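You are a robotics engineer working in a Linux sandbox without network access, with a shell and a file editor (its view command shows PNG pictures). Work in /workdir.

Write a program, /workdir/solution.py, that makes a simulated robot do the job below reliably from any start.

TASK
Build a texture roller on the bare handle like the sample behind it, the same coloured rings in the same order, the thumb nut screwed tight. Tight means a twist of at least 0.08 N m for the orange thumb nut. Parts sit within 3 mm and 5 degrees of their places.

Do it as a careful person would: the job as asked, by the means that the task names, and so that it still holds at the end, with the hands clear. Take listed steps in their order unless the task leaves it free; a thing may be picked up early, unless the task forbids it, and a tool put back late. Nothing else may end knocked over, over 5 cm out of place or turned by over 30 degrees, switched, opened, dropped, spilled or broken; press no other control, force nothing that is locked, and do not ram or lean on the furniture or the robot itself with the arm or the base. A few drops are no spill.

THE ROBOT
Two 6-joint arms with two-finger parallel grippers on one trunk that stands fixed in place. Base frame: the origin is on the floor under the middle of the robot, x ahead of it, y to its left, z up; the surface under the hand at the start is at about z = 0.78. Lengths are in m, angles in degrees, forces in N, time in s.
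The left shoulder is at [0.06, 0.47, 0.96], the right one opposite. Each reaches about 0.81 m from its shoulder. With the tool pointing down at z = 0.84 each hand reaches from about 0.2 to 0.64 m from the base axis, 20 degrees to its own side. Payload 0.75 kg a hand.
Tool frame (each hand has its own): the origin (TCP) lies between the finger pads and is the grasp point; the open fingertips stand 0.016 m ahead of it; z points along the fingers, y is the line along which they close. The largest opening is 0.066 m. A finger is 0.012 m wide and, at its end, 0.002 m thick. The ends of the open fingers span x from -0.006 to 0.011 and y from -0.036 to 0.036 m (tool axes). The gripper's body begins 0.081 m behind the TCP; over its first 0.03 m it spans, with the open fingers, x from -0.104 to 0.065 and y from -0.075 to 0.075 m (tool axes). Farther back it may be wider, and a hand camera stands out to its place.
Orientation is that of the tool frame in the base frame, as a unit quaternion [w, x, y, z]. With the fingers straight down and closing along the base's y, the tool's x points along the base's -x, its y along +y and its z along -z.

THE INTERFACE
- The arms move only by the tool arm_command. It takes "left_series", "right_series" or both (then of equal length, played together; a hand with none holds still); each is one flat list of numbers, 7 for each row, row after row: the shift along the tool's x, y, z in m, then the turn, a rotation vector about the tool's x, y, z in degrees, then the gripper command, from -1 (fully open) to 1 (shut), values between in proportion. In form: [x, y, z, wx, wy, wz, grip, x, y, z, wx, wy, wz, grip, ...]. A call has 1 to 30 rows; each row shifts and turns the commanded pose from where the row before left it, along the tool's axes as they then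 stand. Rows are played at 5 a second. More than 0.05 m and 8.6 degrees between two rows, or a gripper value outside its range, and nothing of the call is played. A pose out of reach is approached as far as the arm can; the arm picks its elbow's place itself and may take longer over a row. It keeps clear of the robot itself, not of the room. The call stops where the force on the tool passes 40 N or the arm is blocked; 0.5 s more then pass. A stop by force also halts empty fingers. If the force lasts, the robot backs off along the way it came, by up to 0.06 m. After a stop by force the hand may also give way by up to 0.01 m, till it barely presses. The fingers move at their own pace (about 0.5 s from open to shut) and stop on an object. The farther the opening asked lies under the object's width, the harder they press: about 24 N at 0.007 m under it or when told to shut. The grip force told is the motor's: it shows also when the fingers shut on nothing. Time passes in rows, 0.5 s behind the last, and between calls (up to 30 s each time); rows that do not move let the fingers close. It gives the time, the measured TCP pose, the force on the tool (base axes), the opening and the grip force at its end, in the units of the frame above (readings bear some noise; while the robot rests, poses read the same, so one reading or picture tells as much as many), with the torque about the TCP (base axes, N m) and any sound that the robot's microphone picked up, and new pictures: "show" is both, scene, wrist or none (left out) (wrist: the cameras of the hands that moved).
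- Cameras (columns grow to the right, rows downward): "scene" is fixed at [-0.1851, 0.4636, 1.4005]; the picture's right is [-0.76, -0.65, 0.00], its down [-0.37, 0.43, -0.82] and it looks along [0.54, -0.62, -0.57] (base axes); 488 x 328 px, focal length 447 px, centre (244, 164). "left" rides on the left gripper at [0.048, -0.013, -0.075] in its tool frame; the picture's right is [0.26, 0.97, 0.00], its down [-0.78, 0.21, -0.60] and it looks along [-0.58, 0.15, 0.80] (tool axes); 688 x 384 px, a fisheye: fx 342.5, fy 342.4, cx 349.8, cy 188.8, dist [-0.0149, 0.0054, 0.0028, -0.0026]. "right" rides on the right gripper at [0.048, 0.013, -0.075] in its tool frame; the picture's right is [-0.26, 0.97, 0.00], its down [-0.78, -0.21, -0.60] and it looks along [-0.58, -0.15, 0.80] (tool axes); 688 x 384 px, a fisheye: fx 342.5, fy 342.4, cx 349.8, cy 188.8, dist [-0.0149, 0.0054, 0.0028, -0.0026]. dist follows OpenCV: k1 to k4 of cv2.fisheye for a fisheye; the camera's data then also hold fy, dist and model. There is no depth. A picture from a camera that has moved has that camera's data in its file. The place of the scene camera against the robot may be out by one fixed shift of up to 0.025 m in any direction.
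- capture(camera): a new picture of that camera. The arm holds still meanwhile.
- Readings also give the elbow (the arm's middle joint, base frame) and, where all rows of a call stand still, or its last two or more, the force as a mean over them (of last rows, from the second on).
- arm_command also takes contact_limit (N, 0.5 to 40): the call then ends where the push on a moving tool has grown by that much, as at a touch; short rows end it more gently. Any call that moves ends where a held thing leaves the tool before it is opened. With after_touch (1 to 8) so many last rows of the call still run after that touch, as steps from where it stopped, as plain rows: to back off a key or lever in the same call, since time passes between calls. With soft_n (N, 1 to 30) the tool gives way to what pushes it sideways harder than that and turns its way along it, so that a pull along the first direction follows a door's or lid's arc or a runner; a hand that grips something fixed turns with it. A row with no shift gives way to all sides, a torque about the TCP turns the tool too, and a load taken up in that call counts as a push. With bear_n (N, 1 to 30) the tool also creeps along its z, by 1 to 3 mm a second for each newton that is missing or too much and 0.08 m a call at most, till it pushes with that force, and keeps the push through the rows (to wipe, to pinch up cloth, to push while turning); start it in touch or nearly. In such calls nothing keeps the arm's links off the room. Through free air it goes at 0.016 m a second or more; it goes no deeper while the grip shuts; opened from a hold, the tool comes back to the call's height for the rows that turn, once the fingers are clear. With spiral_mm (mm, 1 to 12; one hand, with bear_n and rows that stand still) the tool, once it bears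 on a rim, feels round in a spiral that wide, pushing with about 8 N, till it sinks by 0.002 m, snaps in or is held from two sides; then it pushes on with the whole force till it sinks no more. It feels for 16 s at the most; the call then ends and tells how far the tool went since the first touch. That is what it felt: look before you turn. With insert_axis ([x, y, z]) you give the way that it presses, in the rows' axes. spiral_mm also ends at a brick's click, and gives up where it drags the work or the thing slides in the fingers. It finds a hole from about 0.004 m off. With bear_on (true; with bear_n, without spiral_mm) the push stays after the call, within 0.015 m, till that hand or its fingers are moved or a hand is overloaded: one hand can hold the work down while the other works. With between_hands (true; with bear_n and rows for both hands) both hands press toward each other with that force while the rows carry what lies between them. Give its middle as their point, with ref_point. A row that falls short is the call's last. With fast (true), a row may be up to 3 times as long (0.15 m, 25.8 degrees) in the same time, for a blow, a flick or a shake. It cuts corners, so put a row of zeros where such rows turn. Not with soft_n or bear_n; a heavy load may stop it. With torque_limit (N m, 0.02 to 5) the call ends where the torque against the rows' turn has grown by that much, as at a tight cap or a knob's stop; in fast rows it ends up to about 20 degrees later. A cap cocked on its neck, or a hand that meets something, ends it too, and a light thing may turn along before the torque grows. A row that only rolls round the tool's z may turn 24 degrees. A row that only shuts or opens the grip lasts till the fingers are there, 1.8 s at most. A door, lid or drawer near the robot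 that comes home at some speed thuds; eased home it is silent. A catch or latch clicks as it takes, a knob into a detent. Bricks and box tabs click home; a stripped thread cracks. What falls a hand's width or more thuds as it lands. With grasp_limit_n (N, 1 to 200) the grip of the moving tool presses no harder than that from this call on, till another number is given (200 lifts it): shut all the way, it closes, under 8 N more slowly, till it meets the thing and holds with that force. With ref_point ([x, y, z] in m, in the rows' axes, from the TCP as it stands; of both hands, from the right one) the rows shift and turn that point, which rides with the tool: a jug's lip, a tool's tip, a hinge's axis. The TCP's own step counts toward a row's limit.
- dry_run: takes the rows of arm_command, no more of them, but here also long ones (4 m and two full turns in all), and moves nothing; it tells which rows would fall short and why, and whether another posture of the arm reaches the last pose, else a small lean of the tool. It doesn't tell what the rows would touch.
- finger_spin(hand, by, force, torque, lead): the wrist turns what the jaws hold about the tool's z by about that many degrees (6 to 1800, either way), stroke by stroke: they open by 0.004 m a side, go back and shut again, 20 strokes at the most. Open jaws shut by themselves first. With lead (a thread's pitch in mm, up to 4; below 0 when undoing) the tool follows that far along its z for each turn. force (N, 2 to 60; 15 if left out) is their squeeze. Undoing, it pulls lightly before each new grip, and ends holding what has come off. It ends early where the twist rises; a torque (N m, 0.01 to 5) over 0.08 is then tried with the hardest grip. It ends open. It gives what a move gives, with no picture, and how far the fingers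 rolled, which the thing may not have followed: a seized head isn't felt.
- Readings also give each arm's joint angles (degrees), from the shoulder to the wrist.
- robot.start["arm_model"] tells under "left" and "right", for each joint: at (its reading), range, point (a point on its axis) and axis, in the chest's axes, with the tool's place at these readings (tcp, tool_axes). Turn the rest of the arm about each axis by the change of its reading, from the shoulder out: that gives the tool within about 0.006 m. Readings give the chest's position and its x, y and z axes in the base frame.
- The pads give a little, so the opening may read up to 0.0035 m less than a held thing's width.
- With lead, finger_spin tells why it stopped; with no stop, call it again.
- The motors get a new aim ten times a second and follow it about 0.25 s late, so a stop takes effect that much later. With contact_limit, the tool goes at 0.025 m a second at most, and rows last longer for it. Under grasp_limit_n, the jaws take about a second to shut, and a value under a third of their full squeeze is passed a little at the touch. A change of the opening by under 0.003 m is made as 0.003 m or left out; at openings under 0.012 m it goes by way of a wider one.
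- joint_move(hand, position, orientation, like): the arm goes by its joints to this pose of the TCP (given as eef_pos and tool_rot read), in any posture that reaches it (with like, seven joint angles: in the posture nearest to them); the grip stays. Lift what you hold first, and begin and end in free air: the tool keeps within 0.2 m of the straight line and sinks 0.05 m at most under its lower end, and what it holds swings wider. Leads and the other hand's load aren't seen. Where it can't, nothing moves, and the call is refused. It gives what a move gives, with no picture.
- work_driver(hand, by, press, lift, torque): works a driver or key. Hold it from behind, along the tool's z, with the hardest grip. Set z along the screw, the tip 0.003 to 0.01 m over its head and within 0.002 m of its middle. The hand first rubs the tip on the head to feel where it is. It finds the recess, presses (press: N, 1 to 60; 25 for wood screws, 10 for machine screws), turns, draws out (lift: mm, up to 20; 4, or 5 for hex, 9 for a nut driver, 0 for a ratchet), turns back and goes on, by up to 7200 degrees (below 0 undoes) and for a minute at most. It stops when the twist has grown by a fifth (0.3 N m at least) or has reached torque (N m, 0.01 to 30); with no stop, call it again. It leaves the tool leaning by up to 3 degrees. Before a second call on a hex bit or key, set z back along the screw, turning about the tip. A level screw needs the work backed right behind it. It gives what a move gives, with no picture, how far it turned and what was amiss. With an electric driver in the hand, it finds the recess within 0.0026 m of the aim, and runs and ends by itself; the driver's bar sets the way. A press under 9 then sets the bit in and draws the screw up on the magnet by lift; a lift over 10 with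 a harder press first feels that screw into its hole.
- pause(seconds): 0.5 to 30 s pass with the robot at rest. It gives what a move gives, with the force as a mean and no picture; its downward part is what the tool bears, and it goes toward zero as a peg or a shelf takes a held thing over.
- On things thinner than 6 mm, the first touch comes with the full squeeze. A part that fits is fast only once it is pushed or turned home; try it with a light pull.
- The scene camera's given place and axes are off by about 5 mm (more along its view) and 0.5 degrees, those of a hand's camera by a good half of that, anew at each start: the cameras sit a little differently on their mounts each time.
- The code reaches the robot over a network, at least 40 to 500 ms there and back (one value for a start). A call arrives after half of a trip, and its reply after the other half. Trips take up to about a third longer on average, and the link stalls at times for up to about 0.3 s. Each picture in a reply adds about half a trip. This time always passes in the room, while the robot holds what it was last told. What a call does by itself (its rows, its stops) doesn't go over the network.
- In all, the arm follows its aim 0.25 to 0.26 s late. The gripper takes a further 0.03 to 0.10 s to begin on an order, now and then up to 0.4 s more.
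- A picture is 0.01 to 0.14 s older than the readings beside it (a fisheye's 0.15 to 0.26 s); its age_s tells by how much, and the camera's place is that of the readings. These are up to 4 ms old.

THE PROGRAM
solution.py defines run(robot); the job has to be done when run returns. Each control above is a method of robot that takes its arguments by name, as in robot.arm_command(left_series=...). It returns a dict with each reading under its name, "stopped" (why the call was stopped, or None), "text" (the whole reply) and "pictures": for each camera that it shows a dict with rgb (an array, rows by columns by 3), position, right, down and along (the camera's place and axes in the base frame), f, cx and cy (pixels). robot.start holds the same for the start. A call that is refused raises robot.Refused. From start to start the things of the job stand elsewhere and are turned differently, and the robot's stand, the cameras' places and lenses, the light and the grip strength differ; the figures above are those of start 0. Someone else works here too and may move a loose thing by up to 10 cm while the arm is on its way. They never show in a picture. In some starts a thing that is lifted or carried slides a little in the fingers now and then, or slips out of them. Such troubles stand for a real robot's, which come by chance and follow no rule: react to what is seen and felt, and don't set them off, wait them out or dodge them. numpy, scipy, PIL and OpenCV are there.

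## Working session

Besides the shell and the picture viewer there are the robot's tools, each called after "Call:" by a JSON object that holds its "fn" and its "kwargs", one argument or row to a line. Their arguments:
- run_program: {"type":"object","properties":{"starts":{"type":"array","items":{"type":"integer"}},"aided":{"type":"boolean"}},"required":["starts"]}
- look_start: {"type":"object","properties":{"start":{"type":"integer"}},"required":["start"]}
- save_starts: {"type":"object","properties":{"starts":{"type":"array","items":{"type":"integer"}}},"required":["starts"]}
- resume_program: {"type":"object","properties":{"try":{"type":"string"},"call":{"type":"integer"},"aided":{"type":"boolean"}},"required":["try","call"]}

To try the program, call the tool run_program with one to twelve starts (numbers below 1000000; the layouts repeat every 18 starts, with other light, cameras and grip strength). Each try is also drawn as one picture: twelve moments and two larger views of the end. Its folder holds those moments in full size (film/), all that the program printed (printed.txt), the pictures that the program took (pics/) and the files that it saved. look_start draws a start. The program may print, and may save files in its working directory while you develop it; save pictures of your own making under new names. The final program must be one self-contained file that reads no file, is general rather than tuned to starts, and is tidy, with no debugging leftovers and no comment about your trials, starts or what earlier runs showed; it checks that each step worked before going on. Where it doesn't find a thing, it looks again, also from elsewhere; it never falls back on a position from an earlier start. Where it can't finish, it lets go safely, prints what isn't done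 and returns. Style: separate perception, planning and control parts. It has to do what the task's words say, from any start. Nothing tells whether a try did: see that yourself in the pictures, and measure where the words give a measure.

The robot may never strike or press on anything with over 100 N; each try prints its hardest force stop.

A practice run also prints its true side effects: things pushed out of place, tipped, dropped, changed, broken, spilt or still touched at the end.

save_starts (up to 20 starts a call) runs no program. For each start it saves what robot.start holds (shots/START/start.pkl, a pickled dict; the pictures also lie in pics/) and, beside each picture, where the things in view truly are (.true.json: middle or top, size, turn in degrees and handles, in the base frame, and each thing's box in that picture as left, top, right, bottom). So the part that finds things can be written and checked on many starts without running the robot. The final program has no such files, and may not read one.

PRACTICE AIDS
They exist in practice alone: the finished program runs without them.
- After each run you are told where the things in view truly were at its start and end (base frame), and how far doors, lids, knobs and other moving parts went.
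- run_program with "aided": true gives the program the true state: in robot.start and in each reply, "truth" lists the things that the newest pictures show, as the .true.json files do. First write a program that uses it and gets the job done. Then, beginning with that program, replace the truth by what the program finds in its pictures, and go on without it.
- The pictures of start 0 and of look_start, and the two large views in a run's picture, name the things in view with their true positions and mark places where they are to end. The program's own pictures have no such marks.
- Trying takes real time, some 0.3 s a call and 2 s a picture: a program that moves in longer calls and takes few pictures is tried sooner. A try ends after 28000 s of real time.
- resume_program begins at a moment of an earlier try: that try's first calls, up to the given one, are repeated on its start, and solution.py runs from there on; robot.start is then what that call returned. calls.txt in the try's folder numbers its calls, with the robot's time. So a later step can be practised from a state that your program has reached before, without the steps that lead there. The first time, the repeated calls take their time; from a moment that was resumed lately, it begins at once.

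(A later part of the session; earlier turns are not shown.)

Call:
{"fn": "run_program", "kwargs": {
  "starts": [45,51,52,53,54,55,57,59,60,61,62,65],
  "aided": true
}}

```text
start 45: the program ran to its end; ended at 804 s after 399 calls; force stops 0; side effects: none; picture: runs/022_start45/film.png
truly, at the start (base frame, m): square core middle [0.288, -0.23, 0.822], turned 126.0 degrees; blue texture ring middle [0.368, 0.253, 0.795], turned -90.0 degrees; yellow texture ring middle [0.446, 0.173, 0.795], turned -90.0 degrees; red texture ring middle [0.29, 0.253, 0.795], turned -90.0 degrees; green texture ring middle [0.29, 0.173, 0.795], turned -90.0 degrees; black texture ring middle [0.446, 0.253, 0.795], turned -90.0 degrees; white end disc middle [0.418, -0.207, 0.799], turned -90.0 degrees; steel washer middle [0.323, -0.143, 0.798], turned -90.0 degrees; orange thumb nut middle [0.42, -0.305, 0.787], turned 102.0 degrees; sample roller middle [0.446, 0.001, 0.842], turned -90.0 degrees; bare roller handle middle [0.318, -0.003, 0.84], turned -90.0 degrees; roller board middle [0.368, 0.025, 0.79], turned -90.0 degrees; purple texture ring middle [0.368, 0.173, 0.795], turned -90.0 degrees; black marker middle [0.553, -0.248, 0.788], turned -137.0 degrees; black ink pad lid middle [0.593, -0.074, 0.794], turned -138.0 degrees; black ink pad middle [0.593, -0.074, 0.787], turned -138.0 degrees
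truly, at the end (base frame, m): blue texture ring middle [0.317, 0.065, 0.818], turned -152.0 degrees; yellow texture ring middle [0.317, 0.065, 0.83], turned -152.0 degrees; red texture ring middle [0.317, 0.065, 0.842], turned -62.0 degrees; green texture ring middle [0.317, 0.065, 0.854], turned -152.0 degrees; black texture ring middle [0.317, 0.065, 0.866], turned -152.0 degrees; white end disc middle [0.317, 0.065, 0.875], turned -77.0 degrees; orange thumb nut middle [0.317, 0.065, 0.888], turned -63.0 degrees; purple texture ring middle [0.367, 0.172, 0.795], turned -90.0 degrees; black marker middle [0.553, -0.248, 0.788], turned -137.0 degrees; sample roller middle [0.445, 0.0, 0.842], turned -90.0 degrees; ochre paint tube cap middle [0.613, -0.19, 0.799], turned 118.0 degrees; roller board middle [0.367, 0.024, 0.79], turned -90.0 degrees; bare roller handle middle [0.317, -0.003, 0.84], turned -90.0 degrees; sponge middle [0.64, 0.235, 0.796]
399 end cpu 75

start 51: the program ran to its end; ended at 864 s after 471 calls; force stops 0; side effects: none; picture: runs/022_start51/film.png
truly, at the start (base frame, m): square core middle [0.552, -0.083, 0.822], turned 142.0 degrees; blue texture ring middle [0.468, 0.303, 0.795], turned -90.0 degrees; yellow texture ring middle [0.546, 0.223, 0.795], turned -90.0 degrees; red texture ring middle [0.39, 0.303, 0.795], turned -90.0 degrees; green texture ring middle [0.39, 0.223, 0.795], turned -90.0 degrees; black texture ring middle [0.546, 0.303, 0.795], turned -90.0 degrees; white end disc middle [0.518, -0.157, 0.799], turned -90.0 degrees; steel washer middle [0.423, -0.093, 0.798], turned -90.0 degrees; orange thumb nut middle [0.423, -0.157, 0.796], turned -90.0 degrees; bare roller handle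 middle [0.418, 0.047, 0.84], turned -90.0 degrees; roller board middle [0.468, 0.075, 0.79], turned -90.0 degrees; purple texture ring middle [0.468, 0.223, 0.795], turned -90.0 degrees; sample roller middle [0.546, 0.051, 0.842], turned -90.0 degrees; black marker middle [0.653, -0.198, 0.788], turned -137.0 degrees; ochre paint tube cap middle [0.713, -0.14, 0.799], turned 118.0 degrees; white paper scrap middle [0.704, -0.096, 0.78], its own corners [[0.67, -0.092, 0.78], [0.678, -0.156, 0.78], [0.733, -0.08, 0.78], [0.733, -0.053, 0.78]], 100% lying open
truly, at the end (base frame, m): blue texture ring middle [0.417, 0.114, 0.818], turned -136.0 degrees; yellow texture ring middle [0.417, 0.114, 0.83], turned -136.0 degrees; red texture ring middle [0.417, 0.114, 0.842], turned -136.0 degrees; green texture ring middle [0.417, 0.114, 0.854], turned -136.0 degrees; black texture ring middle [0.417, 0.114, 0.866], turned -136.0 degrees; white end disc middle [0.417, 0.114, 0.875], turned -166.0 degrees; orange thumb nut middle [0.418, 0.114, 0.888], turned -105.0 degrees; purple texture ring middle [0.468, 0.222, 0.795], turned -90.0 degrees; bare roller handle middle [0.417, 0.046, 0.84], turned -90.0 degrees; roller board middle [0.467, 0.074, 0.79], turned -90.0 degrees; sample roller middle [0.545, 0.05, 0.842], turned -90.0 degrees
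471 end cpu 91

start 52: the program ran to its end; ended at 788 s after 481 calls; force stops 2, the hardest at 62 N; side effects: tr handle tipped; tr handle is still touched; picture: runs/022_start52/film.png
truly, at the start (base frame, m): square core middle [0.253, -0.143, 0.822], turned 116.0 degrees; blue texture ring middle [0.368, 0.303, 0.795], turned -90.0 degrees; yellow texture ring middle [0.446, 0.223, 0.795], turned -90.0 degrees; red texture ring middle [0.29, 0.303, 0.795], turned -90.0 degrees; green texture ring middle [0.29, 0.223, 0.795], turned -90.0 degrees; black texture ring middle [0.446, 0.303, 0.795], turned -90.0 degrees; white end disc middle [0.418, -0.157, 0.799], turned -90.0 degrees; steel washer middle [0.323, -0.093, 0.798], turned -90.0 degrees; orange thumb nut middle [0.394, -0.221, 0.787], turned -51.0 degrees; sample roller middle [0.446, 0.051, 0.842], turned -90.0 degrees; purple texture ring middle [0.368, 0.223, 0.795], turned -90.0 degrees; bare roller handle middle [0.318, 0.047, 0.84], turned -90.0 degrees; black marker middle [0.553, -0.198, 0.788], turned -137.0 degrees; roller board middle [0.368, 0.075, 0.79], turned -90.0 degrees; ochre paint tube cap middle [0.613, -0.14, 0.799], turned 118.0 degrees; white paper scrap middle [0.604, -0.096, 0.78], its own corners [[0.57, -0.091, 0.78], [0.578, -0.156, 0.78], [0.633, -0.08, 0.78], [0.633, -0.053, 0.78]], 100% lying open
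truly, at the end (base frame, m): square core middle [0.223, -0.07, 0.801], turned 125.0 degrees; blue texture ring middle [0.207, -0.077, 0.789], turned -121.0 degrees; yellow texture ring middle [0.216, -0.073, 0.797], turned -121.0 degrees; red texture ring middle [0.226, -0.069, 0.802], turned -121.0 degrees; green texture ring middle [0.235, -0.065, 0.809], turned -121.0 degrees; black texture ring middle [0.244, -0.061, 0.815], turned -121.0 degrees; white end disc middle [0.251, -0.058, 0.819], turned 121.0 degrees; steel washer middle [0.255, -0.056, 0.821], turned -72.0 degrees; orange thumb nut middle [0.266, -0.051, 0.83], turned -84.0 degrees; purple texture ring middle [0.368, 0.223, 0.795], turned -90.0 degrees; bare roller handle middle [0.245, -0.133, 0.811], turned -72.0 degrees; sample roller middle [0.446, 0.051, 0.842], turned -90.0 degrees; roller board middle [0.367, 0.075, 0.79], turned -90.0 degrees; black marker middle [0.553, -0.198, 0.788], turned -137.0 degrees; sponge middle [0.64, 0.285, 0.796]
truly, parts that move: punch button slides from 0 (shut) to 4 (open) mm: -0 at the start, -0 to -0 on the way, -0 at the end
314 Trying again, as the right hand is held up.
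355 Trying again, as the right hand is held up.
397 Trying again, as the right hand is held up.
399 Trying again, as the right arm was stopped: stopped in row 10 (right hand): the force on the tool passed its limit at 62 N (the readings are from after the stop); the commanded pose is now the measured one.
400 Trying again, as the right arm was stopped: stopped in row 14 (right hand): the force on the tool passed its limit at 40 N (the readings are from after the stop); the commanded pose is now the measured one.
402 Trying again, as the right hand cannot reach its goal.
415 Trying again, as the nut is no longer where it was.
480 Giving up, as the nut is nowhere in sight. Not done: put on the nut, tighten the nut.
481 end cpu 100

start 53: the program ran to its end; ended at 734 s after 403 calls; force stops 0; side effects: tr handle tipped; picture: runs/022_start53/film.png
truly, at the start (base frame, m): square core middle [0.487, -0.005, 0.822], turned -91.0 degrees; blue texture ring middle [0.468, 0.203, 0.795], turned -90.0 degrees; yellow texture ring middle [0.546, 0.123, 0.795], turned -90.0 degrees; red texture ring middle [0.39, 0.203, 0.795], turned -90.0 degrees; green texture ring middle [0.39, 0.123, 0.795], turned -90.0 degrees; black texture ring middle [0.546, 0.203, 0.795], turned -90.0 degrees; white end disc middle [0.518, -0.257, 0.799], turned -90.0 degrees; steel washer middle [0.423, -0.193, 0.798], turned -90.0 degrees; orange thumb nut middle [0.496, -0.345, 0.787], turned -7.0 degrees; purple texture ring middle [0.468, 0.123, 0.795], turned -90.0 degrees; bare roller handle middle [0.418, -0.053, 0.84], turned -90.0 degrees; roller board middle [0.468, -0.025, 0.79], turned -90.0 degrees; sample roller middle [0.546, -0.049, 0.842],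 turned -90.0 degrees; black marker middle [0.653, -0.298, 0.788], turned -137.0 degrees; ochre paint tube cap middle [0.713, -0.24, 0.799], turned 118.0 degrees; white paper scrap middle [0.704, -0.196, 0.78], its own corners [[0.67, -0.191, 0.78], [0.678, -0.256, 0.78], [0.733, -0.18, 0.78], [0.733, -0.153, 0.78]], 100% lying open
truly, at the end (base frame, m): square core middle [0.466, 0.015, 0.811], turned -92.0 degrees; blue texture ring middle [0.446, 0.015, 0.811], turned -92.0 degrees; yellow texture ring middle [0.458, 0.015, 0.811], turned -92.0 degrees; red texture ring middle [0.47, 0.014, 0.811], turned -92.0 degrees; green texture ring middle [0.482, 0.014, 0.811], turned -92.0 degrees; black texture ring middle [0.494, 0.013, 0.811], turned -92.0 degrees; white end disc middle [0.503, 0.013, 0.809], turned -92.0 degrees; orange thumb nut middle [0.515, 0.012, 0.81], turned -92.0 degrees; purple texture ring middle [0.467, 0.123, 0.795], turned -90.0 degrees; bare roller handle middle [0.462, -0.053, 0.807], turned -92.0 degrees; black marker middle [0.653, -0.298, 0.788], turned -137.0 degrees
400 Giving up, as the nut has come off. Not done: tighten the nut.
403 end cpu 82

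start 54: the program ran to its end; ended at 839 s after 433 calls; force stops 0; side effects: none; picture: runs/022_start54/film.png
truly, at the start (base frame, m): square core middle [0.266, -0.146, 0.822], turned -45.0 degrees; blue texture ring middle [0.368, 0.203, 0.795], turned -90.0 degrees; yellow texture ring middle [0.446, 0.123, 0.795], turned -90.0 degrees; red texture ring middle [0.29, 0.203, 0.795], turned -90.0 degrees; green texture ring middle [0.29, 0.123, 0.795], turned -90.0 degrees; black texture ring middle [0.446, 0.203, 0.795], turned -90.0 degrees; white end disc middle [0.418, -0.257, 0.799], turned -90.0 degrees; steel washer middle [0.323, -0.193, 0.798], turned -90.0 degrees; orange thumb nut middle [0.349, -0.396, 0.787], turned -26.0 degrees; sample roller middle [0.446, -0.049, 0.842], turned -90.0 degrees; bare roller handle middle [0.318, -0.053, 0.84], turned -90.0 degrees; roller board middle [0.368, -0.025, 0.79], turned -90.0 degrees; purple texture ring middle [0.368, 0.123, 0.795], turned -90.0 degrees; black ink pad lid middle [0.593, -0.124, 0.794], turned -138.0 degrees; black ink pad middle [0.593, -0.124, 0.787], turned -138.0 degrees; black marker middle [0.553, -0.298, 0.788], turned -137.0 degrees
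truly, at the end (base frame, m): blue texture ring middle [0.318, 0.014, 0.818], turned -119.0 degrees; yellow texture ring middle [0.318, 0.014, 0.83], turned -119.0 degrees; red texture ring middle [0.318, 0.014, 0.842], turned -29.0 degrees; green texture ring middle [0.318, 0.014, 0.854], turned -118.0 degrees; black texture ring middle [0.318, 0.014, 0.866], turned -118.0 degrees; white end disc middle [0.318, 0.014, 0.875], turned -74.0 degrees; orange thumb nut middle [0.317, 0.014, 0.888], turned 18.0 degrees; purple texture ring middle [0.367, 0.122, 0.795], turned -90.0 degrees; black marker middle [0.553, -0.298, 0.788], turned -137.0 degrees; bare roller handle middle [0.317, -0.053, 0.84], turned -90.0 degrees; ochre paint tube cap middle [0.613, -0.24, 0.799], turned 118.0 degrees; white paper scrap middle [0.604, -0.196, 0.78], its own corners [[0.57, -0.192, 0.78], [0.578, -0.256, 0.78], [0.633, -0.18, 0.78], [0.633, -0.153, 0.78]], 100% lying open; roller board middle [0.367, -0.026, 0.79], turned -90.0 degrees; paint palette middle [0.675, -0.354, 0.788], turned -89.0 degrees
433 end cpu 77

start 55: the program ran to its end; ended at 734 s after 473 calls; force stops 0; side effects: none; picture: runs/022_start55/film.png
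truly, at the start (base frame, m): square core middle [0.37, -0.285, 0.813], turned -157.0 degrees; blue texture ring middle [0.418, 0.303, 0.795], turned -90.0 degrees; yellow texture ring middle [0.496, 0.223, 0.795], turned -90.0 degrees; red texture ring middle [0.34, 0.303, 0.795], turned -90.0 degrees; green texture ring middle [0.34, 0.223, 0.795], turned -90.0 degrees; black texture ring middle [0.496, 0.303, 0.795], turned -90.0 degrees; white end disc middle [0.468, -0.157, 0.799], turned -90.0 degrees; steel washer middle [0.373, -0.093, 0.798], turned -90.0 degrees; orange thumb nut middle [0.378, -0.191, 0.796], turned 69.0 degrees; bare roller handle middle [0.368, 0.047, 0.84], turned -90.0 degrees; sample roller middle [0.496, 0.051, 0.842], turned -90.0 degrees; roller board middle [0.418, 0.075, 0.79], turned -90.0 degrees; purple texture ring middle [0.418, 0.223, 0.795], turned -90.0 degrees; black marker middle [0.603, -0.198, 0.788], turned -137.0 degrees; black ink pad lid middle [0.643, -0.024, 0.794], turned -138.0 degrees; black ink pad middle [0.643, -0.024, 0.787], turned -138.0 degrees
truly, at the end (base frame, m): blue texture ring middle [0.367, 0.116, 0.818], turned -137.0 degrees; yellow texture ring middle [0.367, 0.116, 0.83], turned -137.0 degrees; red texture ring middle [0.367, 0.116, 0.842], turned -137.0 degrees; green texture ring middle [0.367, 0.116, 0.854], turned -137.0 degrees; black texture ring middle [0.367, 0.116, 0.866], turned -136.0 degrees; white end disc middle [0.366, 0.116, 0.875], turned 170.0 degrees; orange thumb nut middle [0.367, 0.116, 0.888], turned 145.0 degrees; purple texture ring middle [0.417, 0.223, 0.795], turned -90.0 degrees; sample roller middle [0.494, 0.051, 0.842], turned -90.0 degrees; bare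 roller handle middle [0.366, 0.048, 0.84], turned -91.0 degrees; roller board middle [0.416, 0.075, 0.79], turned -90.0 degrees; black marker middle [0.603, -0.198, 0.788], turned -137.0 degrees
473 end cpu 86

start 57: the program ran to its end; ended at 651 s after 407 calls; force stops 0; side effects: none; picture: runs/022_start57/film.png
truly, at the start (base frame, m): square core middle [0.26, -0.03, 0.822], turned 41.0 degrees; blue texture ring middle [0.368, 0.153, 0.795], turned -90.0 degrees; yellow texture ring middle [0.446, 0.073, 0.795], turned -90.0 degrees; red texture ring middle [0.29, 0.153, 0.795], turned -90.0 degrees; green texture ring middle [0.29, 0.073, 0.795], turned -90.0 degrees; black texture ring middle [0.446, 0.153, 0.795], turned -90.0 degrees; white end disc middle [0.418, -0.307, 0.799], turned -90.0 degrees; steel washer middle [0.323, -0.243, 0.798], turned -90.0 degrees; orange thumb nut middle [0.387, -0.379, 0.787], turned 165.0 degrees; purple texture ring middle [0.368, 0.073, 0.795], turned -90.0 degrees; sample roller middle [0.446, -0.099, 0.842], turned -90.0 degrees; bare roller handle middle [0.318, -0.103, 0.84], turned -90.0 degrees; roller board middle [0.368, -0.075, 0.79], turned -90.0 degrees; black marker middle [0.553, -0.348, 0.788], turned -137.0 degrees; ochre paint tube cap middle [0.613, -0.29, 0.799], turned 118.0 degrees; white paper scrap middle [0.604, -0.246, 0.78], its own corners [[0.57, -0.242, 0.78], [0.578, -0.306, 0.78], [0.633, -0.23, 0.78], [0.633, -0.203, 0.78]], 100% lying open
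truly, at the end (base frame, m): square core middle [0.317, -0.036, 0.84], turned 58.0 degrees; blue texture ring middle [0.317, -0.036, 0.818], turned -32.0 degrees; yellow texture ring middle [0.317, -0.036, 0.83], turned -122.0 degrees; red texture ring middle [0.317, -0.036, 0.842], turned 58.0 degrees; green texture ring middle [0.317, -0.036, 0.854], turned -32.0 degrees; black texture ring middle [0.317, -0.036, 0.866], turned -122.0 degrees; white end disc middle [0.317, -0.036, 0.875], turned -47.0 degrees; orange thumb nut middle [0.317, -0.035, 0.888], turned -150.0 degrees; black marker middle [0.553, -0.348, 0.788], turned -137.0 degrees; bare roller handle middle [0.316, -0.103, 0.84], turned -91.0 degrees; purple texture ring middle [0.367, 0.072, 0.795], turned -90.0 degrees; roller board middle [0.367, -0.076, 0.79], turned -90.0 degrees; ochre paint tube cap middle [0.613, -0.29, 0.799], turned 118.0 degrees; sample roller middle [0.445, -0.1, 0.842], turned -90.0 degrees; white paper scrap middle [0.604, -0.246, 0.78], its own corners [[0.57, -0.242, 0.78], [0.578, -0.306, 0.78], [0.633, -0.23, 0.78], [0.633, -0.203, 0.78]], 100% lying open; black ink pad lid middle [0.593, -0.174, 0.794], turned -138.0 degrees
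407 end cpu 72

start 59: the program ran to its end; ended at 794 s after 499 calls; force stops 0; side effects: none; picture: runs/022_start59/film.png
truly, at the start (base frame, m): square core middle [0.555, -0.304, 0.813], turned -44.0 degrees; blue texture ring middle [0.518, 0.253, 0.795], turned -90.0 degrees; yellow texture ring middle [0.596, 0.173, 0.795], turned -90.0 degrees; red texture ring middle [0.44, 0.253, 0.795], turned -90.0 degrees; green texture ring middle [0.44, 0.173, 0.795], turned -90.0 degrees; black texture ring middle [0.596, 0.253, 0.795], turned -90.0 degrees; white end disc middle [0.568, -0.207, 0.799], turned -90.0 degrees; steel washer middle [0.473, -0.143, 0.798], turned -90.0 degrees; orange thumb nut middle [0.424, -0.33, 0.787], turned -137.0 degrees; bare roller handle middle [0.468, -0.003, 0.84], turned -90.0 degrees; roller board middle [0.518, 0.025, 0.79], turned -90.0 degrees; purple texture ring middle [0.518, 0.173, 0.795], turned -90.0 degrees; sample roller middle [0.596, 0.001, 0.842], turned -90.0 degrees
truly, at the end (base frame, m): blue texture ring middle [0.466, 0.065, 0.818], turned -138.0 degrees; yellow texture ring middle [0.466, 0.065, 0.83], turned -138.0 degrees; red texture ring middle [0.466, 0.065, 0.842], turned -48.0 degrees; green texture ring middle [0.466, 0.065, 0.854], turned -138.0 degrees; black texture ring middle [0.466, 0.065, 0.866], turned -138.0 degrees; white end disc middle [0.466, 0.064, 0.875], turned 178.0 degrees; orange thumb nut middle [0.466, 0.064, 0.888], turned 133.0 degrees; purple texture ring middle [0.517, 0.172, 0.795], turned -91.0 degrees
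243 Trying again, as the disc cannot be seen in the fingers.
251 Trying again, as the disc cannot be seen in the fingers.
252 Trying again, as the disc cannot be seen in the fingers.
499 end cpu 88

start 60: the program ran to its end; ended at 878 s after 503 calls; force stops 0; side effects: none; picture: runs/022_start60/film.png
truly, at the start (base frame, m): square core middle [0.342, -0.246, 0.822], turned -39.0 degrees; blue texture ring middle [0.368, 0.203, 0.795], turned -90.0 degrees; yellow texture ring middle [0.446, 0.123, 0.795], turned -90.0 degrees; red texture ring middle [0.29, 0.203, 0.795], turned -90.0 degrees; green texture ring middle [0.29, 0.123, 0.795], turned -90.0 degrees; black texture ring middle [0.446, 0.203, 0.795], turned -90.0 degrees; white end disc middle [0.418, -0.257, 0.799], turned -90.0 degrees; steel washer middle [0.323, -0.193, 0.798], turned -90.0 degrees; orange thumb nut middle [0.375, -0.324, 0.787], turned -23.0 degrees; sample roller middle [0.446, -0.049, 0.842], turned -90.0 degrees; purple texture ring middle [0.368, 0.123, 0.795], turned -90.0 degrees; bare roller handle middle [0.318, -0.053, 0.84], turned -90.0 degrees; roller board middle [0.368, -0.025, 0.79], turned -90.0 degrees; black marker middle [0.553, -0.298, 0.788], turned -137.0 degrees; ochre paint tube cap middle [0.613, -0.24, 0.799], turned 118.0 degrees; white paper scrap middle [0.604, -0.196, 0.78], its own corners [[0.57, -0.191, 0.78], [0.578, -0.256, 0.78], [0.633, -0.18, 0.78], [0.633, -0.153, 0.78]], 100% lying open
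truly, at the end (base frame, m): blue texture ring middle [0.325, -0.008, 0.818], turned -130.0 degrees; yellow texture ring middle [0.325, -0.008, 0.83], turned -130.0 degrees; red texture ring middle [0.325, -0.008, 0.842], turned -41.0 degrees; green texture ring middle [0.325, -0.008, 0.854], turned -130.0 degrees; black texture ring middle [0.325, -0.008, 0.866], turned -130.0 degrees; white end disc middle [0.325, -0.008, 0.875], turned -93.0 degrees; steel washer middle [0.357, 0.118, 0.799], turned 179.0 degrees; orange thumb nut middle [0.374, -0.473, 0.787], turned -29.0 degrees; purple texture ring middle [0.376, 0.102, 0.795], turned -91.0 degrees; black marker middle [0.553, -0.298, 0.788], turned -137.0 degrees; bare roller handle middle [0.324, -0.075, 0.84], turned -91.0 degrees; roller board middle [0.375, -0.048, 0.79], turned -91.0 degrees; ochre paint tube cap middle [0.613, -0.24, 0.799], turned 118.0 degrees; white paper scrap middle [0.604, -0.196, 0.78], its own corners [[0.57, -0.191, 0.78], [0.578, -0.256, 0.78], [0.633, -0.18, 0.78], [0.633, -0.153, 0.78]], 100% lying open; sample roller middle [0.452, -0.073, 0.842], turned -91.0 degrees
truly, parts that move: punch button slides from 0 (shut) to 4 (open) mm: -0 at the start, -0 to -0 on the way, -0 at the end
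284 Trying again, as the washer has not gone over the axle.
284 Trying again, as the right hand cannot reach its goal.
284 Trying again, as the right hand cannot reach its goal.
314 Trying again, as the fingers missed the washer.
324 Trying again, as the left arm was stopped: stopped in row 3 (left hand): the held thing left the tool; the commanded pose is now the measured one.
387 Trying again, as the washer has moved.
408 Trying again, as the right arm was stopped: stopped in row 8 (right hand): the held thing left the tool; the commanded pose is now the measured one.
444 Trying again, as the washer is no longer where it was.
502 Giving up, as the washer is nowhere in sight. Not done: put on the washer, put on the nut, tighten the nut.
503 end cpu 107

start 61: the program ran to its end; ended at 760 s after 459 calls; force stops 0; side effects: none; picture: runs/022_start61/film.png
truly, at the start (base frame, m): square core middle [0.363, -0.2, 0.822], turned 52.0 degrees; blue texture ring middle [0.468, 0.253, 0.795], turned -90.0 degrees; yellow texture ring middle [0.546, 0.173, 0.795], turned -90.0 degrees; red texture ring middle [0.39, 0.253, 0.795], turned -90.0 degrees; green texture ring middle [0.39, 0.173, 0.795], turned -90.0 degrees; black texture ring middle [0.546, 0.253, 0.795], turned -90.0 degrees; white end disc middle [0.518, -0.207, 0.799], turned -90.0 degrees; steel washer middle [0.423, -0.143, 0.798], turned -90.0 degrees; orange thumb nut middle [0.546, -0.275, 0.787], turned 27.0 degrees; bare roller handle middle [0.418, -0.003, 0.84], turned -90.0 degrees; roller board middle [0.468, 0.025, 0.79], turned -90.0 degrees; purple texture ring middle [0.468, 0.173, 0.795], turned -90.0 degrees; sample roller middle [0.546, 0.001,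 0.842], turned -90.0 degrees; black marker middle [0.653, -0.248, 0.788], turned -137.0 degrees; black ink pad lid middle [0.693, -0.074, 0.794], turned -138.0 degrees; black ink pad middle [0.693, -0.074, 0.787], turned -138.0 degrees
truly, at the end (base frame, m): blue texture ring middle [0.417, 0.065, 0.818], turned -122.0 degrees; yellow texture ring middle [0.417, 0.065, 0.83], turned -122.0 degrees; red texture ring middle [0.417, 0.065, 0.842], turned -122.0 degrees; green texture ring middle [0.417, 0.065, 0.854], turned -122.0 degrees; black texture ring middle [0.417, 0.065, 0.866], turned -122.0 degrees; white end disc middle [0.417, 0.064, 0.875], turned -151.0 degrees; orange thumb nut middle [0.416, 0.064, 0.888], turned -31.0 degrees; purple texture ring middle [0.467, 0.172, 0.795], turned -91.0 degrees; bare roller handle middle [0.416, -0.003, 0.84], turned -91.0 degrees
459 end cpu 88

start 62: the program ran to its end; ended at 757 s after 439 calls; force stops 0; side effects: none; picture: runs/022_start62/film.png
truly, at the start (base frame, m): square core middle [0.267, 0.035, 0.822], turned -105.0 degrees; blue texture ring middle [0.368, 0.303, 0.795], turned -90.0 degrees; yellow texture ring middle [0.446, 0.223, 0.795], turned -90.0 degrees; red texture ring middle [0.29, 0.303, 0.795], turned -90.0 degrees; green texture ring middle [0.29, 0.223, 0.795], turned -90.0 degrees; black texture ring middle [0.446, 0.303, 0.795], turned -90.0 degrees; white end disc middle [0.418, -0.157, 0.799], turned -90.0 degrees; steel washer middle [0.323, -0.093, 0.798], turned -90.0 degrees; orange thumb nut middle [0.341, -0.175, 0.796], turned 47.0 degrees; bare roller handle middle [0.318, 0.047, 0.84], turned -90.0 degrees; roller board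 middle [0.368, 0.075, 0.79], turned -90.0 degrees; sample roller middle [0.446, 0.051, 0.842], turned -90.0 degrees; purple texture ring middle [0.368, 0.223, 0.795], turned -90.0 degrees; black marker middle [0.553, -0.198, 0.788], turned -137.0 degrees; black ink pad lid middle [0.593, -0.024, 0.794], turned -138.0 degrees; black ink pad middle [0.593, -0.024, 0.787], turned -138.0 degrees
truly, at the end (base frame, m): blue texture ring middle [0.319, 0.116, 0.818], turned -154.0 degrees; yellow texture ring middle [0.318, 0.116, 0.83], turned -153.0 degrees; red texture ring middle [0.318, 0.116, 0.842], turned -153.0 degrees; green texture ring middle [0.318, 0.116, 0.854], turned -153.0 degrees; black texture ring middle [0.318, 0.116, 0.866], turned -153.0 degrees; white end disc middle [0.318, 0.115, 0.875], turned 137.0 degrees; orange thumb nut middle [0.318, 0.115, 0.888], turned 136.0 degrees; purple texture ring middle [0.368, 0.223, 0.795], turned -90.0 degrees; sample roller middle [0.445, 0.051, 0.842], turned -90.0 degrees; roller board middle [0.367, 0.075, 0.79], turned -90.0 degrees; bare roller handle middle [0.317, 0.048, 0.84], turned -91.0 degrees; black marker middle [0.553, -0.198, 0.788], turned -137.0 degrees; sponge middle [0.64, 0.285, 0.796]
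439 end cpu 97

start 65: the program ran to its end; ended at 767 s after 499 calls; force stops 0; side effects: none; picture: runs/022_start65/film.png
truly, at the start (base frame, m): square core middle [0.416, -0.095, 0.822], turned -98.0 degrees; blue texture ring middle [0.518, 0.353, 0.795], turned -90.0 degrees; yellow texture ring middle [0.596, 0.273, 0.795], turned -90.0 degrees; red texture ring middle [0.44, 0.353, 0.795], turned -90.0 degrees; green texture ring middle [0.44, 0.273, 0.795], turned -90.0 degrees; black texture ring middle [0.596, 0.353, 0.795], turned -90.0 degrees; white end disc middle [0.568, -0.107, 0.799], turned -90.0 degrees; steel washer middle [0.473, -0.043, 0.798], turned -90.0 degrees; orange thumb nut middle [0.465, -0.235, 0.787], turned -71.0 degrees; bare roller handle middle [0.468, 0.097, 0.84], turned -90.0 degrees; roller board middle [0.518, 0.125, 0.79], turned -90.0 degrees; purple texture ring middle [0.518, 0.273, 0.795], turned -90.0 degrees; sample roller middle [0.596, 0.101, 0.842], turned -90.0 degrees; black marker middle [0.703, -0.148, 0.788], turned -137.0 degrees
truly, at the end (base frame, m): blue texture ring middle [0.465, 0.165, 0.818], turned -86.0 degrees; yellow texture ring middle [0.465, 0.165, 0.83], turned -86.0 degrees; red texture ring middle [0.465, 0.165, 0.842], turned -86.0 degrees; green texture ring middle [0.465, 0.165, 0.854], turned -86.0 degrees; black texture ring middle [0.465, 0.165, 0.866], turned -86.0 degrees; white end disc middle [0.465, 0.166, 0.875], turned -138.0 degrees; orange thumb nut middle [0.466, 0.166, 0.888], turned 79.0 degrees; purple texture ring middle [0.517, 0.273, 0.795], turned -91.0 degrees; bare roller handle middle [0.465, 0.098, 0.84], turned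 -91.0 degrees; roller board middle [0.515, 0.125, 0.79], turned -91.0 degrees; sample roller middle [0.593, 0.1, 0.842], turned -91.0 degrees
499 end cpu 80
```

```bash
cd /workdir && cat lg && ./lg 022_start53 375 403 | cut -c1-200
```

```text
#!/bin/bash
# lg run from to : compact log
awk -v a=${2:-0} -v b=${3:-99999} '$1>=a && $1<=b' /workdir/runs/$1*/log.txt | sed -E 's/ +/ /g; s/\[ /[/g; s/\.( |\])/\1/g; s/ lag .*q / q/' | grep -vE "${4:- (take|deliver|thread_on|mount|stock) }" | cut -d' ' -f2,4- | cut -c1-200
382 settled 8 [0 0.9 1.4] q[51 53 34 1 94 149]
383 shut 24.4
384 rolled to 151 twist 0.04
386 rolled to -149 twist 0.05
387 watch True nut[handle] [-49.9 39.5] z95.4 yaw-0 tilt0.5 axle[-0.1 0.2] b0.88 fix0.70 TRUE [-51 41] z[95 109] yaw-153.0 tilt0
395 settled 8 [-0.1 0.3 -2.7] q[51 55 32 1 94 149]
396 shut 24.2
397 rolled to 150 twist 0.07
399 rolled to -149 twist 0.01
400 watch False nut unknown b0.00 fix0.58 TRUE [48 38] z[7 35] yaw-92.0 tilt90
400 PRINT Giving up, as the nut has come off Not done: tighten the nut.
400 withdraw
403 PRINT end cpu 82
```

```bash
cd /workdir && ./lg 022_start52 283 402 | cut -c1-200
```

```text
286 settled 3 [-0.4 -0.2 -2.7] q[69 51 39 -6 72 -153]
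287 watch True nut[right] [-50.5 40.1] z106.6 yaw180 tilt0.7 axle[-0.3 -0.6] inhand[2.3 0.3 19.8] b0.73 fix0.78 TRUE [-51 40] z[105 120] yaw129.0 tilt2
314 PRINT Trying again, as the right hand is held up.
323 settled 9 [0.3 0.4 1 ] q[69 50 40 -6 71 -153]
324 watch True nut[right] [-50.4 41.5] z110.9 yaw-179 tilt0.7 axle[-0.1 0.9] inhand[2.7 0.4 19.1] b0.65 fix0.79 TRUE [-51 41] z[108 124] yaw127.0 tilt2
355 PRINT Trying again, as the right hand is held up.
364 settled 9 [0.4 -0.6 -2.3] q[69 51 40 -6 71 -154]
365 watch True nut[right] [-49.6 39.9] z106.8 yaw-179 tilt0.3 axle[0.6 -0.7] inhand[2.6 0.4 18.9] b0.67 fix0.77 TRUE [-50 40] z[105 119] yaw123.0 tilt0
397 PRINT Trying again, as the right hand is held up.
397 set_aside nut
397 set_down nut [-96 -120 0] yaw-30 lean0
397 travel right [280 -43 833] yaw15 lean19
399 STOP stopped in row 10 (right hand): the force on the tool passed its limit at 62 N (the readings are from after the stop); the commanded pose is now the measured one
399 PRINT Trying again, as the right arm was stopped: stopped in row 10 (right hand): the force on the tool passed its limit at 62 N (the readings are from after the stop); the commanded pose is now t
399 set_aside nut
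399 set_down nut [-96 -120 0] yaw-30 lean0
399 travel right [280 -43 833] yaw15 lean19
400 STOP stopped in row 14 (right hand): the force on the tool passed its limit at 40 N (the readings are from after the stop); the commanded pose is now the measured one
400 PRINT Trying again, as the right arm was stopped: stopped in row 14 (right hand): the force on the tool passed its limit at 40 N (the readings are from after the stop); the commanded pose is now t
400 set_aside nut
400 set_down nut [-96 -120 0] yaw-30 lean0
400 travel right [280 -43 833] yaw15 lean19
402 watch True nut[right] [-101.4 -113.5] z36.0 yaw-36 tilt43.4 inhand[-4.5 0.4 13.7] b0.51 fix0.52 TRUE [-101 -113] z[35 70] yaw-80.0 tilt51
402 PRINT Trying again, as the right hand cannot reach its goal.
402 set_aside nut
402 set_down nut [-92 -118 9] yaw-36 lean43
402 travel right [276 -44 838] yaw16 lean19
```

```bash
cd /workdir && awk '$1>=285 && $1<=397' runs/022_start52/steps.txt | sed -E 's/ +/ /g' | awk 'NR<=32 || NR>95' ; echo; awk '$1>=372' runs/022_start53/steps.txt | sed -E 's/ +/ /g'; ./lg 022_start53 335 382; sed -n '396,400p' runs/022_start53/calls.txt | cut -c1-300
```

```text
285 right [0.2 0.5 1.8] lag [-2.4 -0.5 -1.4] F [-0.8, -2.2, 1.6]
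286 right [-0.4 -0.2 -2.7] lag [-2. -0.2 1.8] F [2.7, 7.5, 3.2]
288 right [ 0.1 -0.7 5.5] lag [-2.3 0.2 2.3] F [-0.6, -1.1, 0.9]
289 right [0.8 0.9 1.3] lag [-3. -0.8 4.1] F [6.4, 15.3, 6.0]
290 right [0.7 0.7 1.2] lag [-3.5 -1.1 3.1] F [5.9, 15.1, 6.4]
291 right [0.9 0.3 1.1] lag [-4.2 -1.1 2.2] F [6.4, 15.8, 4.8]
292 right [0.9 0.1 1.1] lag [-4.8 -1.1 1.2] F [6.0, 15.2, 6.3]
293 right [0.8 0.1 1.1] lag [-5.3 -1.1 0.2] F [5.5, 15.5, 7.0]
294 right [-0.4 -0.4 1.4] lag [-4.7 -0.6 -1. ] F [-4.2, -10.3, -1.9]
295 right [-0.5 -0.8 1.3] lag [-4.3 0.1 -2. ] F [-4.6, -14.8, -1.4]
296 right [-0.3 -0.8 1.2] lag [-4.1 0.5 -2.9] F [-5.6, -15.4, 0.0]
297 right [ 0.2 -0.6 1.1] lag [-4.4 0.9 -3.8] F [-2.7, -7.8, 4.1]
298 right [0.8 0. 1.3] lag [-5.1 0.7 -5. ] F [1.0, 1.3, 4.6]
299 right [1.2 0.8 1.2] lag [-5.9 0. -5.8] F [0.0, -2.5, 6.5]
300 right [1.4 1.3 1.1] lag [-7. -0.9 -6.8] F [4.7, 10.4, 10.6]
301 right [1.3 1. 1.2] lag [-7.8 -1.4 -7.8] F [5.7, 12.1, 10.8]
302 right [0.4 0.3 1.1] lag [-7.8 -1.3 -8.8] F [2.2, 3.3, 7.9]
303 right [0.3 0.3 1.1] lag [-8. -1.5 -9.8] F [3.7, 7.0, 10.3]
304 right [0.1 0.1 1.1] lag [ -8. -1.4 -10.8] F [-3.9, -12.7, 3.7]
305 right [0. 0. 1.1] lag [ -8. -1.4 -11.8] F [-0.7, -3.6, 6.5]
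306 right [0.1 0.1 1.1] lag [ -8.1 -1.5 -12.8] F [0.9, -0.6, 8.3]
307 right [0.2 0.1 1. ] lag [ -8.2 -1.6 -13.7] F [3.0, 1.7, 10.3]
308 right [0.2 0.3 1. ] lag [ -8.3 -1.8 -14.7] F [-1.2, -5.4, 9.3]
309 right [0.3 0.4 1. ] lag [ -8.5 -2.1 -15.7] F [-4.6, -13.3, 7.2]
310 right [0.4 0.6 1. ] lag [ -8.8 -2.6 -16.7] F [2.5, 5.5, 13.8]
311 right [0.6 0.7 0.7] lag [ -9.2 -3.2 -17.4] F [3.5, 5.1, 13.8]
312 right [0.8 0.6 0.8] lag [ -9.9 -3.6 -18.4] F [3.5, 9.8, 16.0]
313 right [0.8 0.3 0.9] lag [-10.5 -3.5 -19.6] F [4.7, 9.8, 15.5]
314 right [0.7 0.3 0.9] lag [-10.9 -3.5 -20.6] F [0.0, -5.2, 11.6]
315 right [-2.4 -0.2 -9.3] lag [ -8.3 -3.3 -14.2] F [-2.4, -7.7, 4.4]
316 right [-3.8 -1.2 -9.3] lag [-5.3 -2.5 -7.7] F [-4.5, -11.3, 0.9]
317 right [-3.5 -0.9 -9.2] lag [-3.1 -2.2 -1.3] F [0.0, 0.9, 1.0]
383 right [ 0.1 -0.1 1.7] lag [-6.4 -0.5 -6.8] F [-4.7, -14.4, 1.3]
384 right [0.7 0.9 1.5] lag [-7.1 -1.4 -7.7] F [5.8, 10.8, 11.2]
385 right [0.6 0.6 1.4] lag [-7.5 -1.7 -8.6] F [4.5, 11.4, 11.5]
386 right [0.3 0.1 1.4] lag [-7.7 -1.6 -9.6] F [-2.6, -9.4, 4.5]
387 right [0.1 0.1 1.3] lag [ -7.7 -1.6 -10.6] F [-3.7, -12.6, 3.8]
388 right [ 0.1 -0. 1.4] lag [ -7.7 -1.5 -11.6] F [-1.0, -5.5, 7.6]
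389 right [0.2 0. 1.4] lag [ -7.9 -1.6 -12.6] F [0.8, -0.3, 8.8]
390 right [0.1 0. 1.4] lag [ -8. -1.8 -13.6] F [-4.0, -11.8, 6.7]
391 right [0.3 0.3 1.3] lag [ -8.3 -2.1 -14.5] F [5.5, 10.6, 14.2]
392 right [0.5 0.4 1.3] lag [ -8.7 -2.4 -15.5] F [4.2, 9.2, 13.9]
393 right [0.5 0.4 1.3] lag [ -9. -2.6 -16.5] F [3.7, 6.9, 13.9]
394 right [0.5 0.3 1.2] lag [ -9.4 -2.8 -17.4] F [4.4, 8.9, 15.1]
395 right [0.2 0.1 1.2] lag [ -9.5 -2.9 -18.4] F [-4.2, -10.8, 9.9]
396 right [0.3 0.2 1.2] lag [ -9.7 -3. -19.4] F [-0.4, -3.8, 11.7]
397 right [0.4 0.2 1.1] lag [-10.1 -3.2 -20.4] F [-2.7, -10.2, 10.9]

375 left [-2.2 -2.2 6.2] lag [-0.8 -0.3 7.1] F [0.9, -1.5, -0.7]
376 left [-0.3 -0.6 6.3] lag [-0.9 -0.3 7. ] F [2.8, -2.6, -1.1]
377 left [-0.1 -0.4 6.5] lag [-1. -0.3 4.3] F [-0.9, 1.2, -1.4]
378 left [ 0.6 -0.5 6.2] lag [-1.6 0.1 2.2] F [1.2, 0.2, 0.3]
379 left [0.4 0.1 7.2] lag [-1.9 -0.2 -1.3] F [-11.7, 14.4, -2.6]
380 left [1.5 0.3 7.1] lag [-3.2 -0.7 -3.7] F [-3.9, 5.2, 1.4]
381 left [0.8 0.2 5.5] lag [-3.5 -0.7 -2.1] F [3.2, -3.7, 2.9]
382 left [0. 0.9 1.4] lag [-3.3 -1.5 -0.5] F [-7.8, 10.2, -2.1]
388 left [1.5 1.9 3.1] lag [-3. -1.2 -0.1] F [4.7, -6.4, 3.1]
389 left [1.5 1.4 3.9] lag [-4.1 -2. -0.9] F [-1.2, 2.6, 1.4]
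390 left [-0.4 0.1 3.8] lag [-3.2 -1.8 -0.9] F [-6.8, 9.1, -0.7]
391 left [-0.6 -0.7 2.6] lag [-2.9 -1.1 -2.3] F [-9.0, 11.3, -1.8]
392 left [-0.3 -0.9 1.2] lag [-2.7 -0.4 -2.8] F [3.5, -4.2, 3.2]
393 left [ -1.8 0.7 -12.1] lag [-1.2 -1.2 10.4] F [12.2, -15.4, 0.6]
394 left [-0.8 0.7 -6.6] lag [-1.1 -1.6 13.4] F [-1.3, 2.0, -3.5]
395 left [-0.1 0.3 -2.7] lag [-1.2 -1.8 14.1] F [1.2, -1.0, -4.3]
335 watch True nut[right] [-50.5 40.1] z97.9 yaw-15 tilt0.2 axle[-0.1 -0.2] inhand[5.5 -0.1 19.4] b0.95 fix0.77 TRUE [-50 41] z[98 113] yaw-30.0 tilt0
338 watch True nut[handle] [-51.2 40 ] z98.3 yaw0 tilt0.4 axle[-0.4 -0.4] b1.00 fix0.76 TRUE [-51 41] z[98 112] yaw-29.0 tilt0
338 MOUNTED nut[handle] [-51.2 40 ] z98.3 yaw0 tilt0.4 axle[-0.4 -0.4] TRUE [-51 41] z[98 112] yaw-29.0 tilt0 cpu 78
338 tighten nut
339 travel left [415 17 936] yaw100 lean0
342 watch True nut[handle] [-50.5 39.6] z99.6 yaw1 tilt0.8 axle[0.2 -0.6] b0.74 fix0.68 TRUE [-51 41] z[98 112] yaw-29.0 tilt0
344 watch True nut[handle] [-50.4 39.4] z99.1 yaw-0 tilt0.9 axle[0.3 -0.7] b0.90 fix0.69 TRUE [-51 41] z[98 112] yaw-29.0 tilt0
349 settled 5 [-0.7 0 -2.8] q[51 55 31 1 95 150]
350 shut 24.4
351 rolled to 149 twist 0.02
353 rolled to -149 twist 0.00
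354 watch True nut[handle] [-50.1 39.4] z98.0 yaw1 tilt0.7 axle[0.3 -0.6] b0.90 fix0.68 TRUE [-50 41] z[97 111] yaw31.0 tilt0
364 settled 10 [0.2 0.2 -1.4] q[51 54 32 1 94 150]
365 shut 24.6
366 rolled to 150 twist 0.03
368 rolled to -149 twist -0.03
369 watch True nut[handle] [-49.7 39.3] z97.1 yaw0 tilt0.4 axle[0.3 -0.6] b0.87 fix0.67 TRUE [-50 41] z[97 111] yaw91.0 tilt0
369 settled 0 [-0.6 -0.2 1.5] q[51 54 33 1 93 149]
370 shut 24.6
371 rolled to 150 twist 0.03
373 rolled to -149 twist -0.01
374 watch True nut[handle] [-49.7 44.6] z97.0 yaw0 tilt4.2 axle[0.1 0.6] b0.93 fix0.67 TRUE [-50 47] z[95 112] yaw150.0 tilt4
382 settled 8 [0 0.9 1.4] q[51 53 34 1 94 149]
396 705.9 s arm_command
397 717.1 s arm_command
398 719.1 s arm_command
399 723.2 s arm_command
400 723.6 s capture
```

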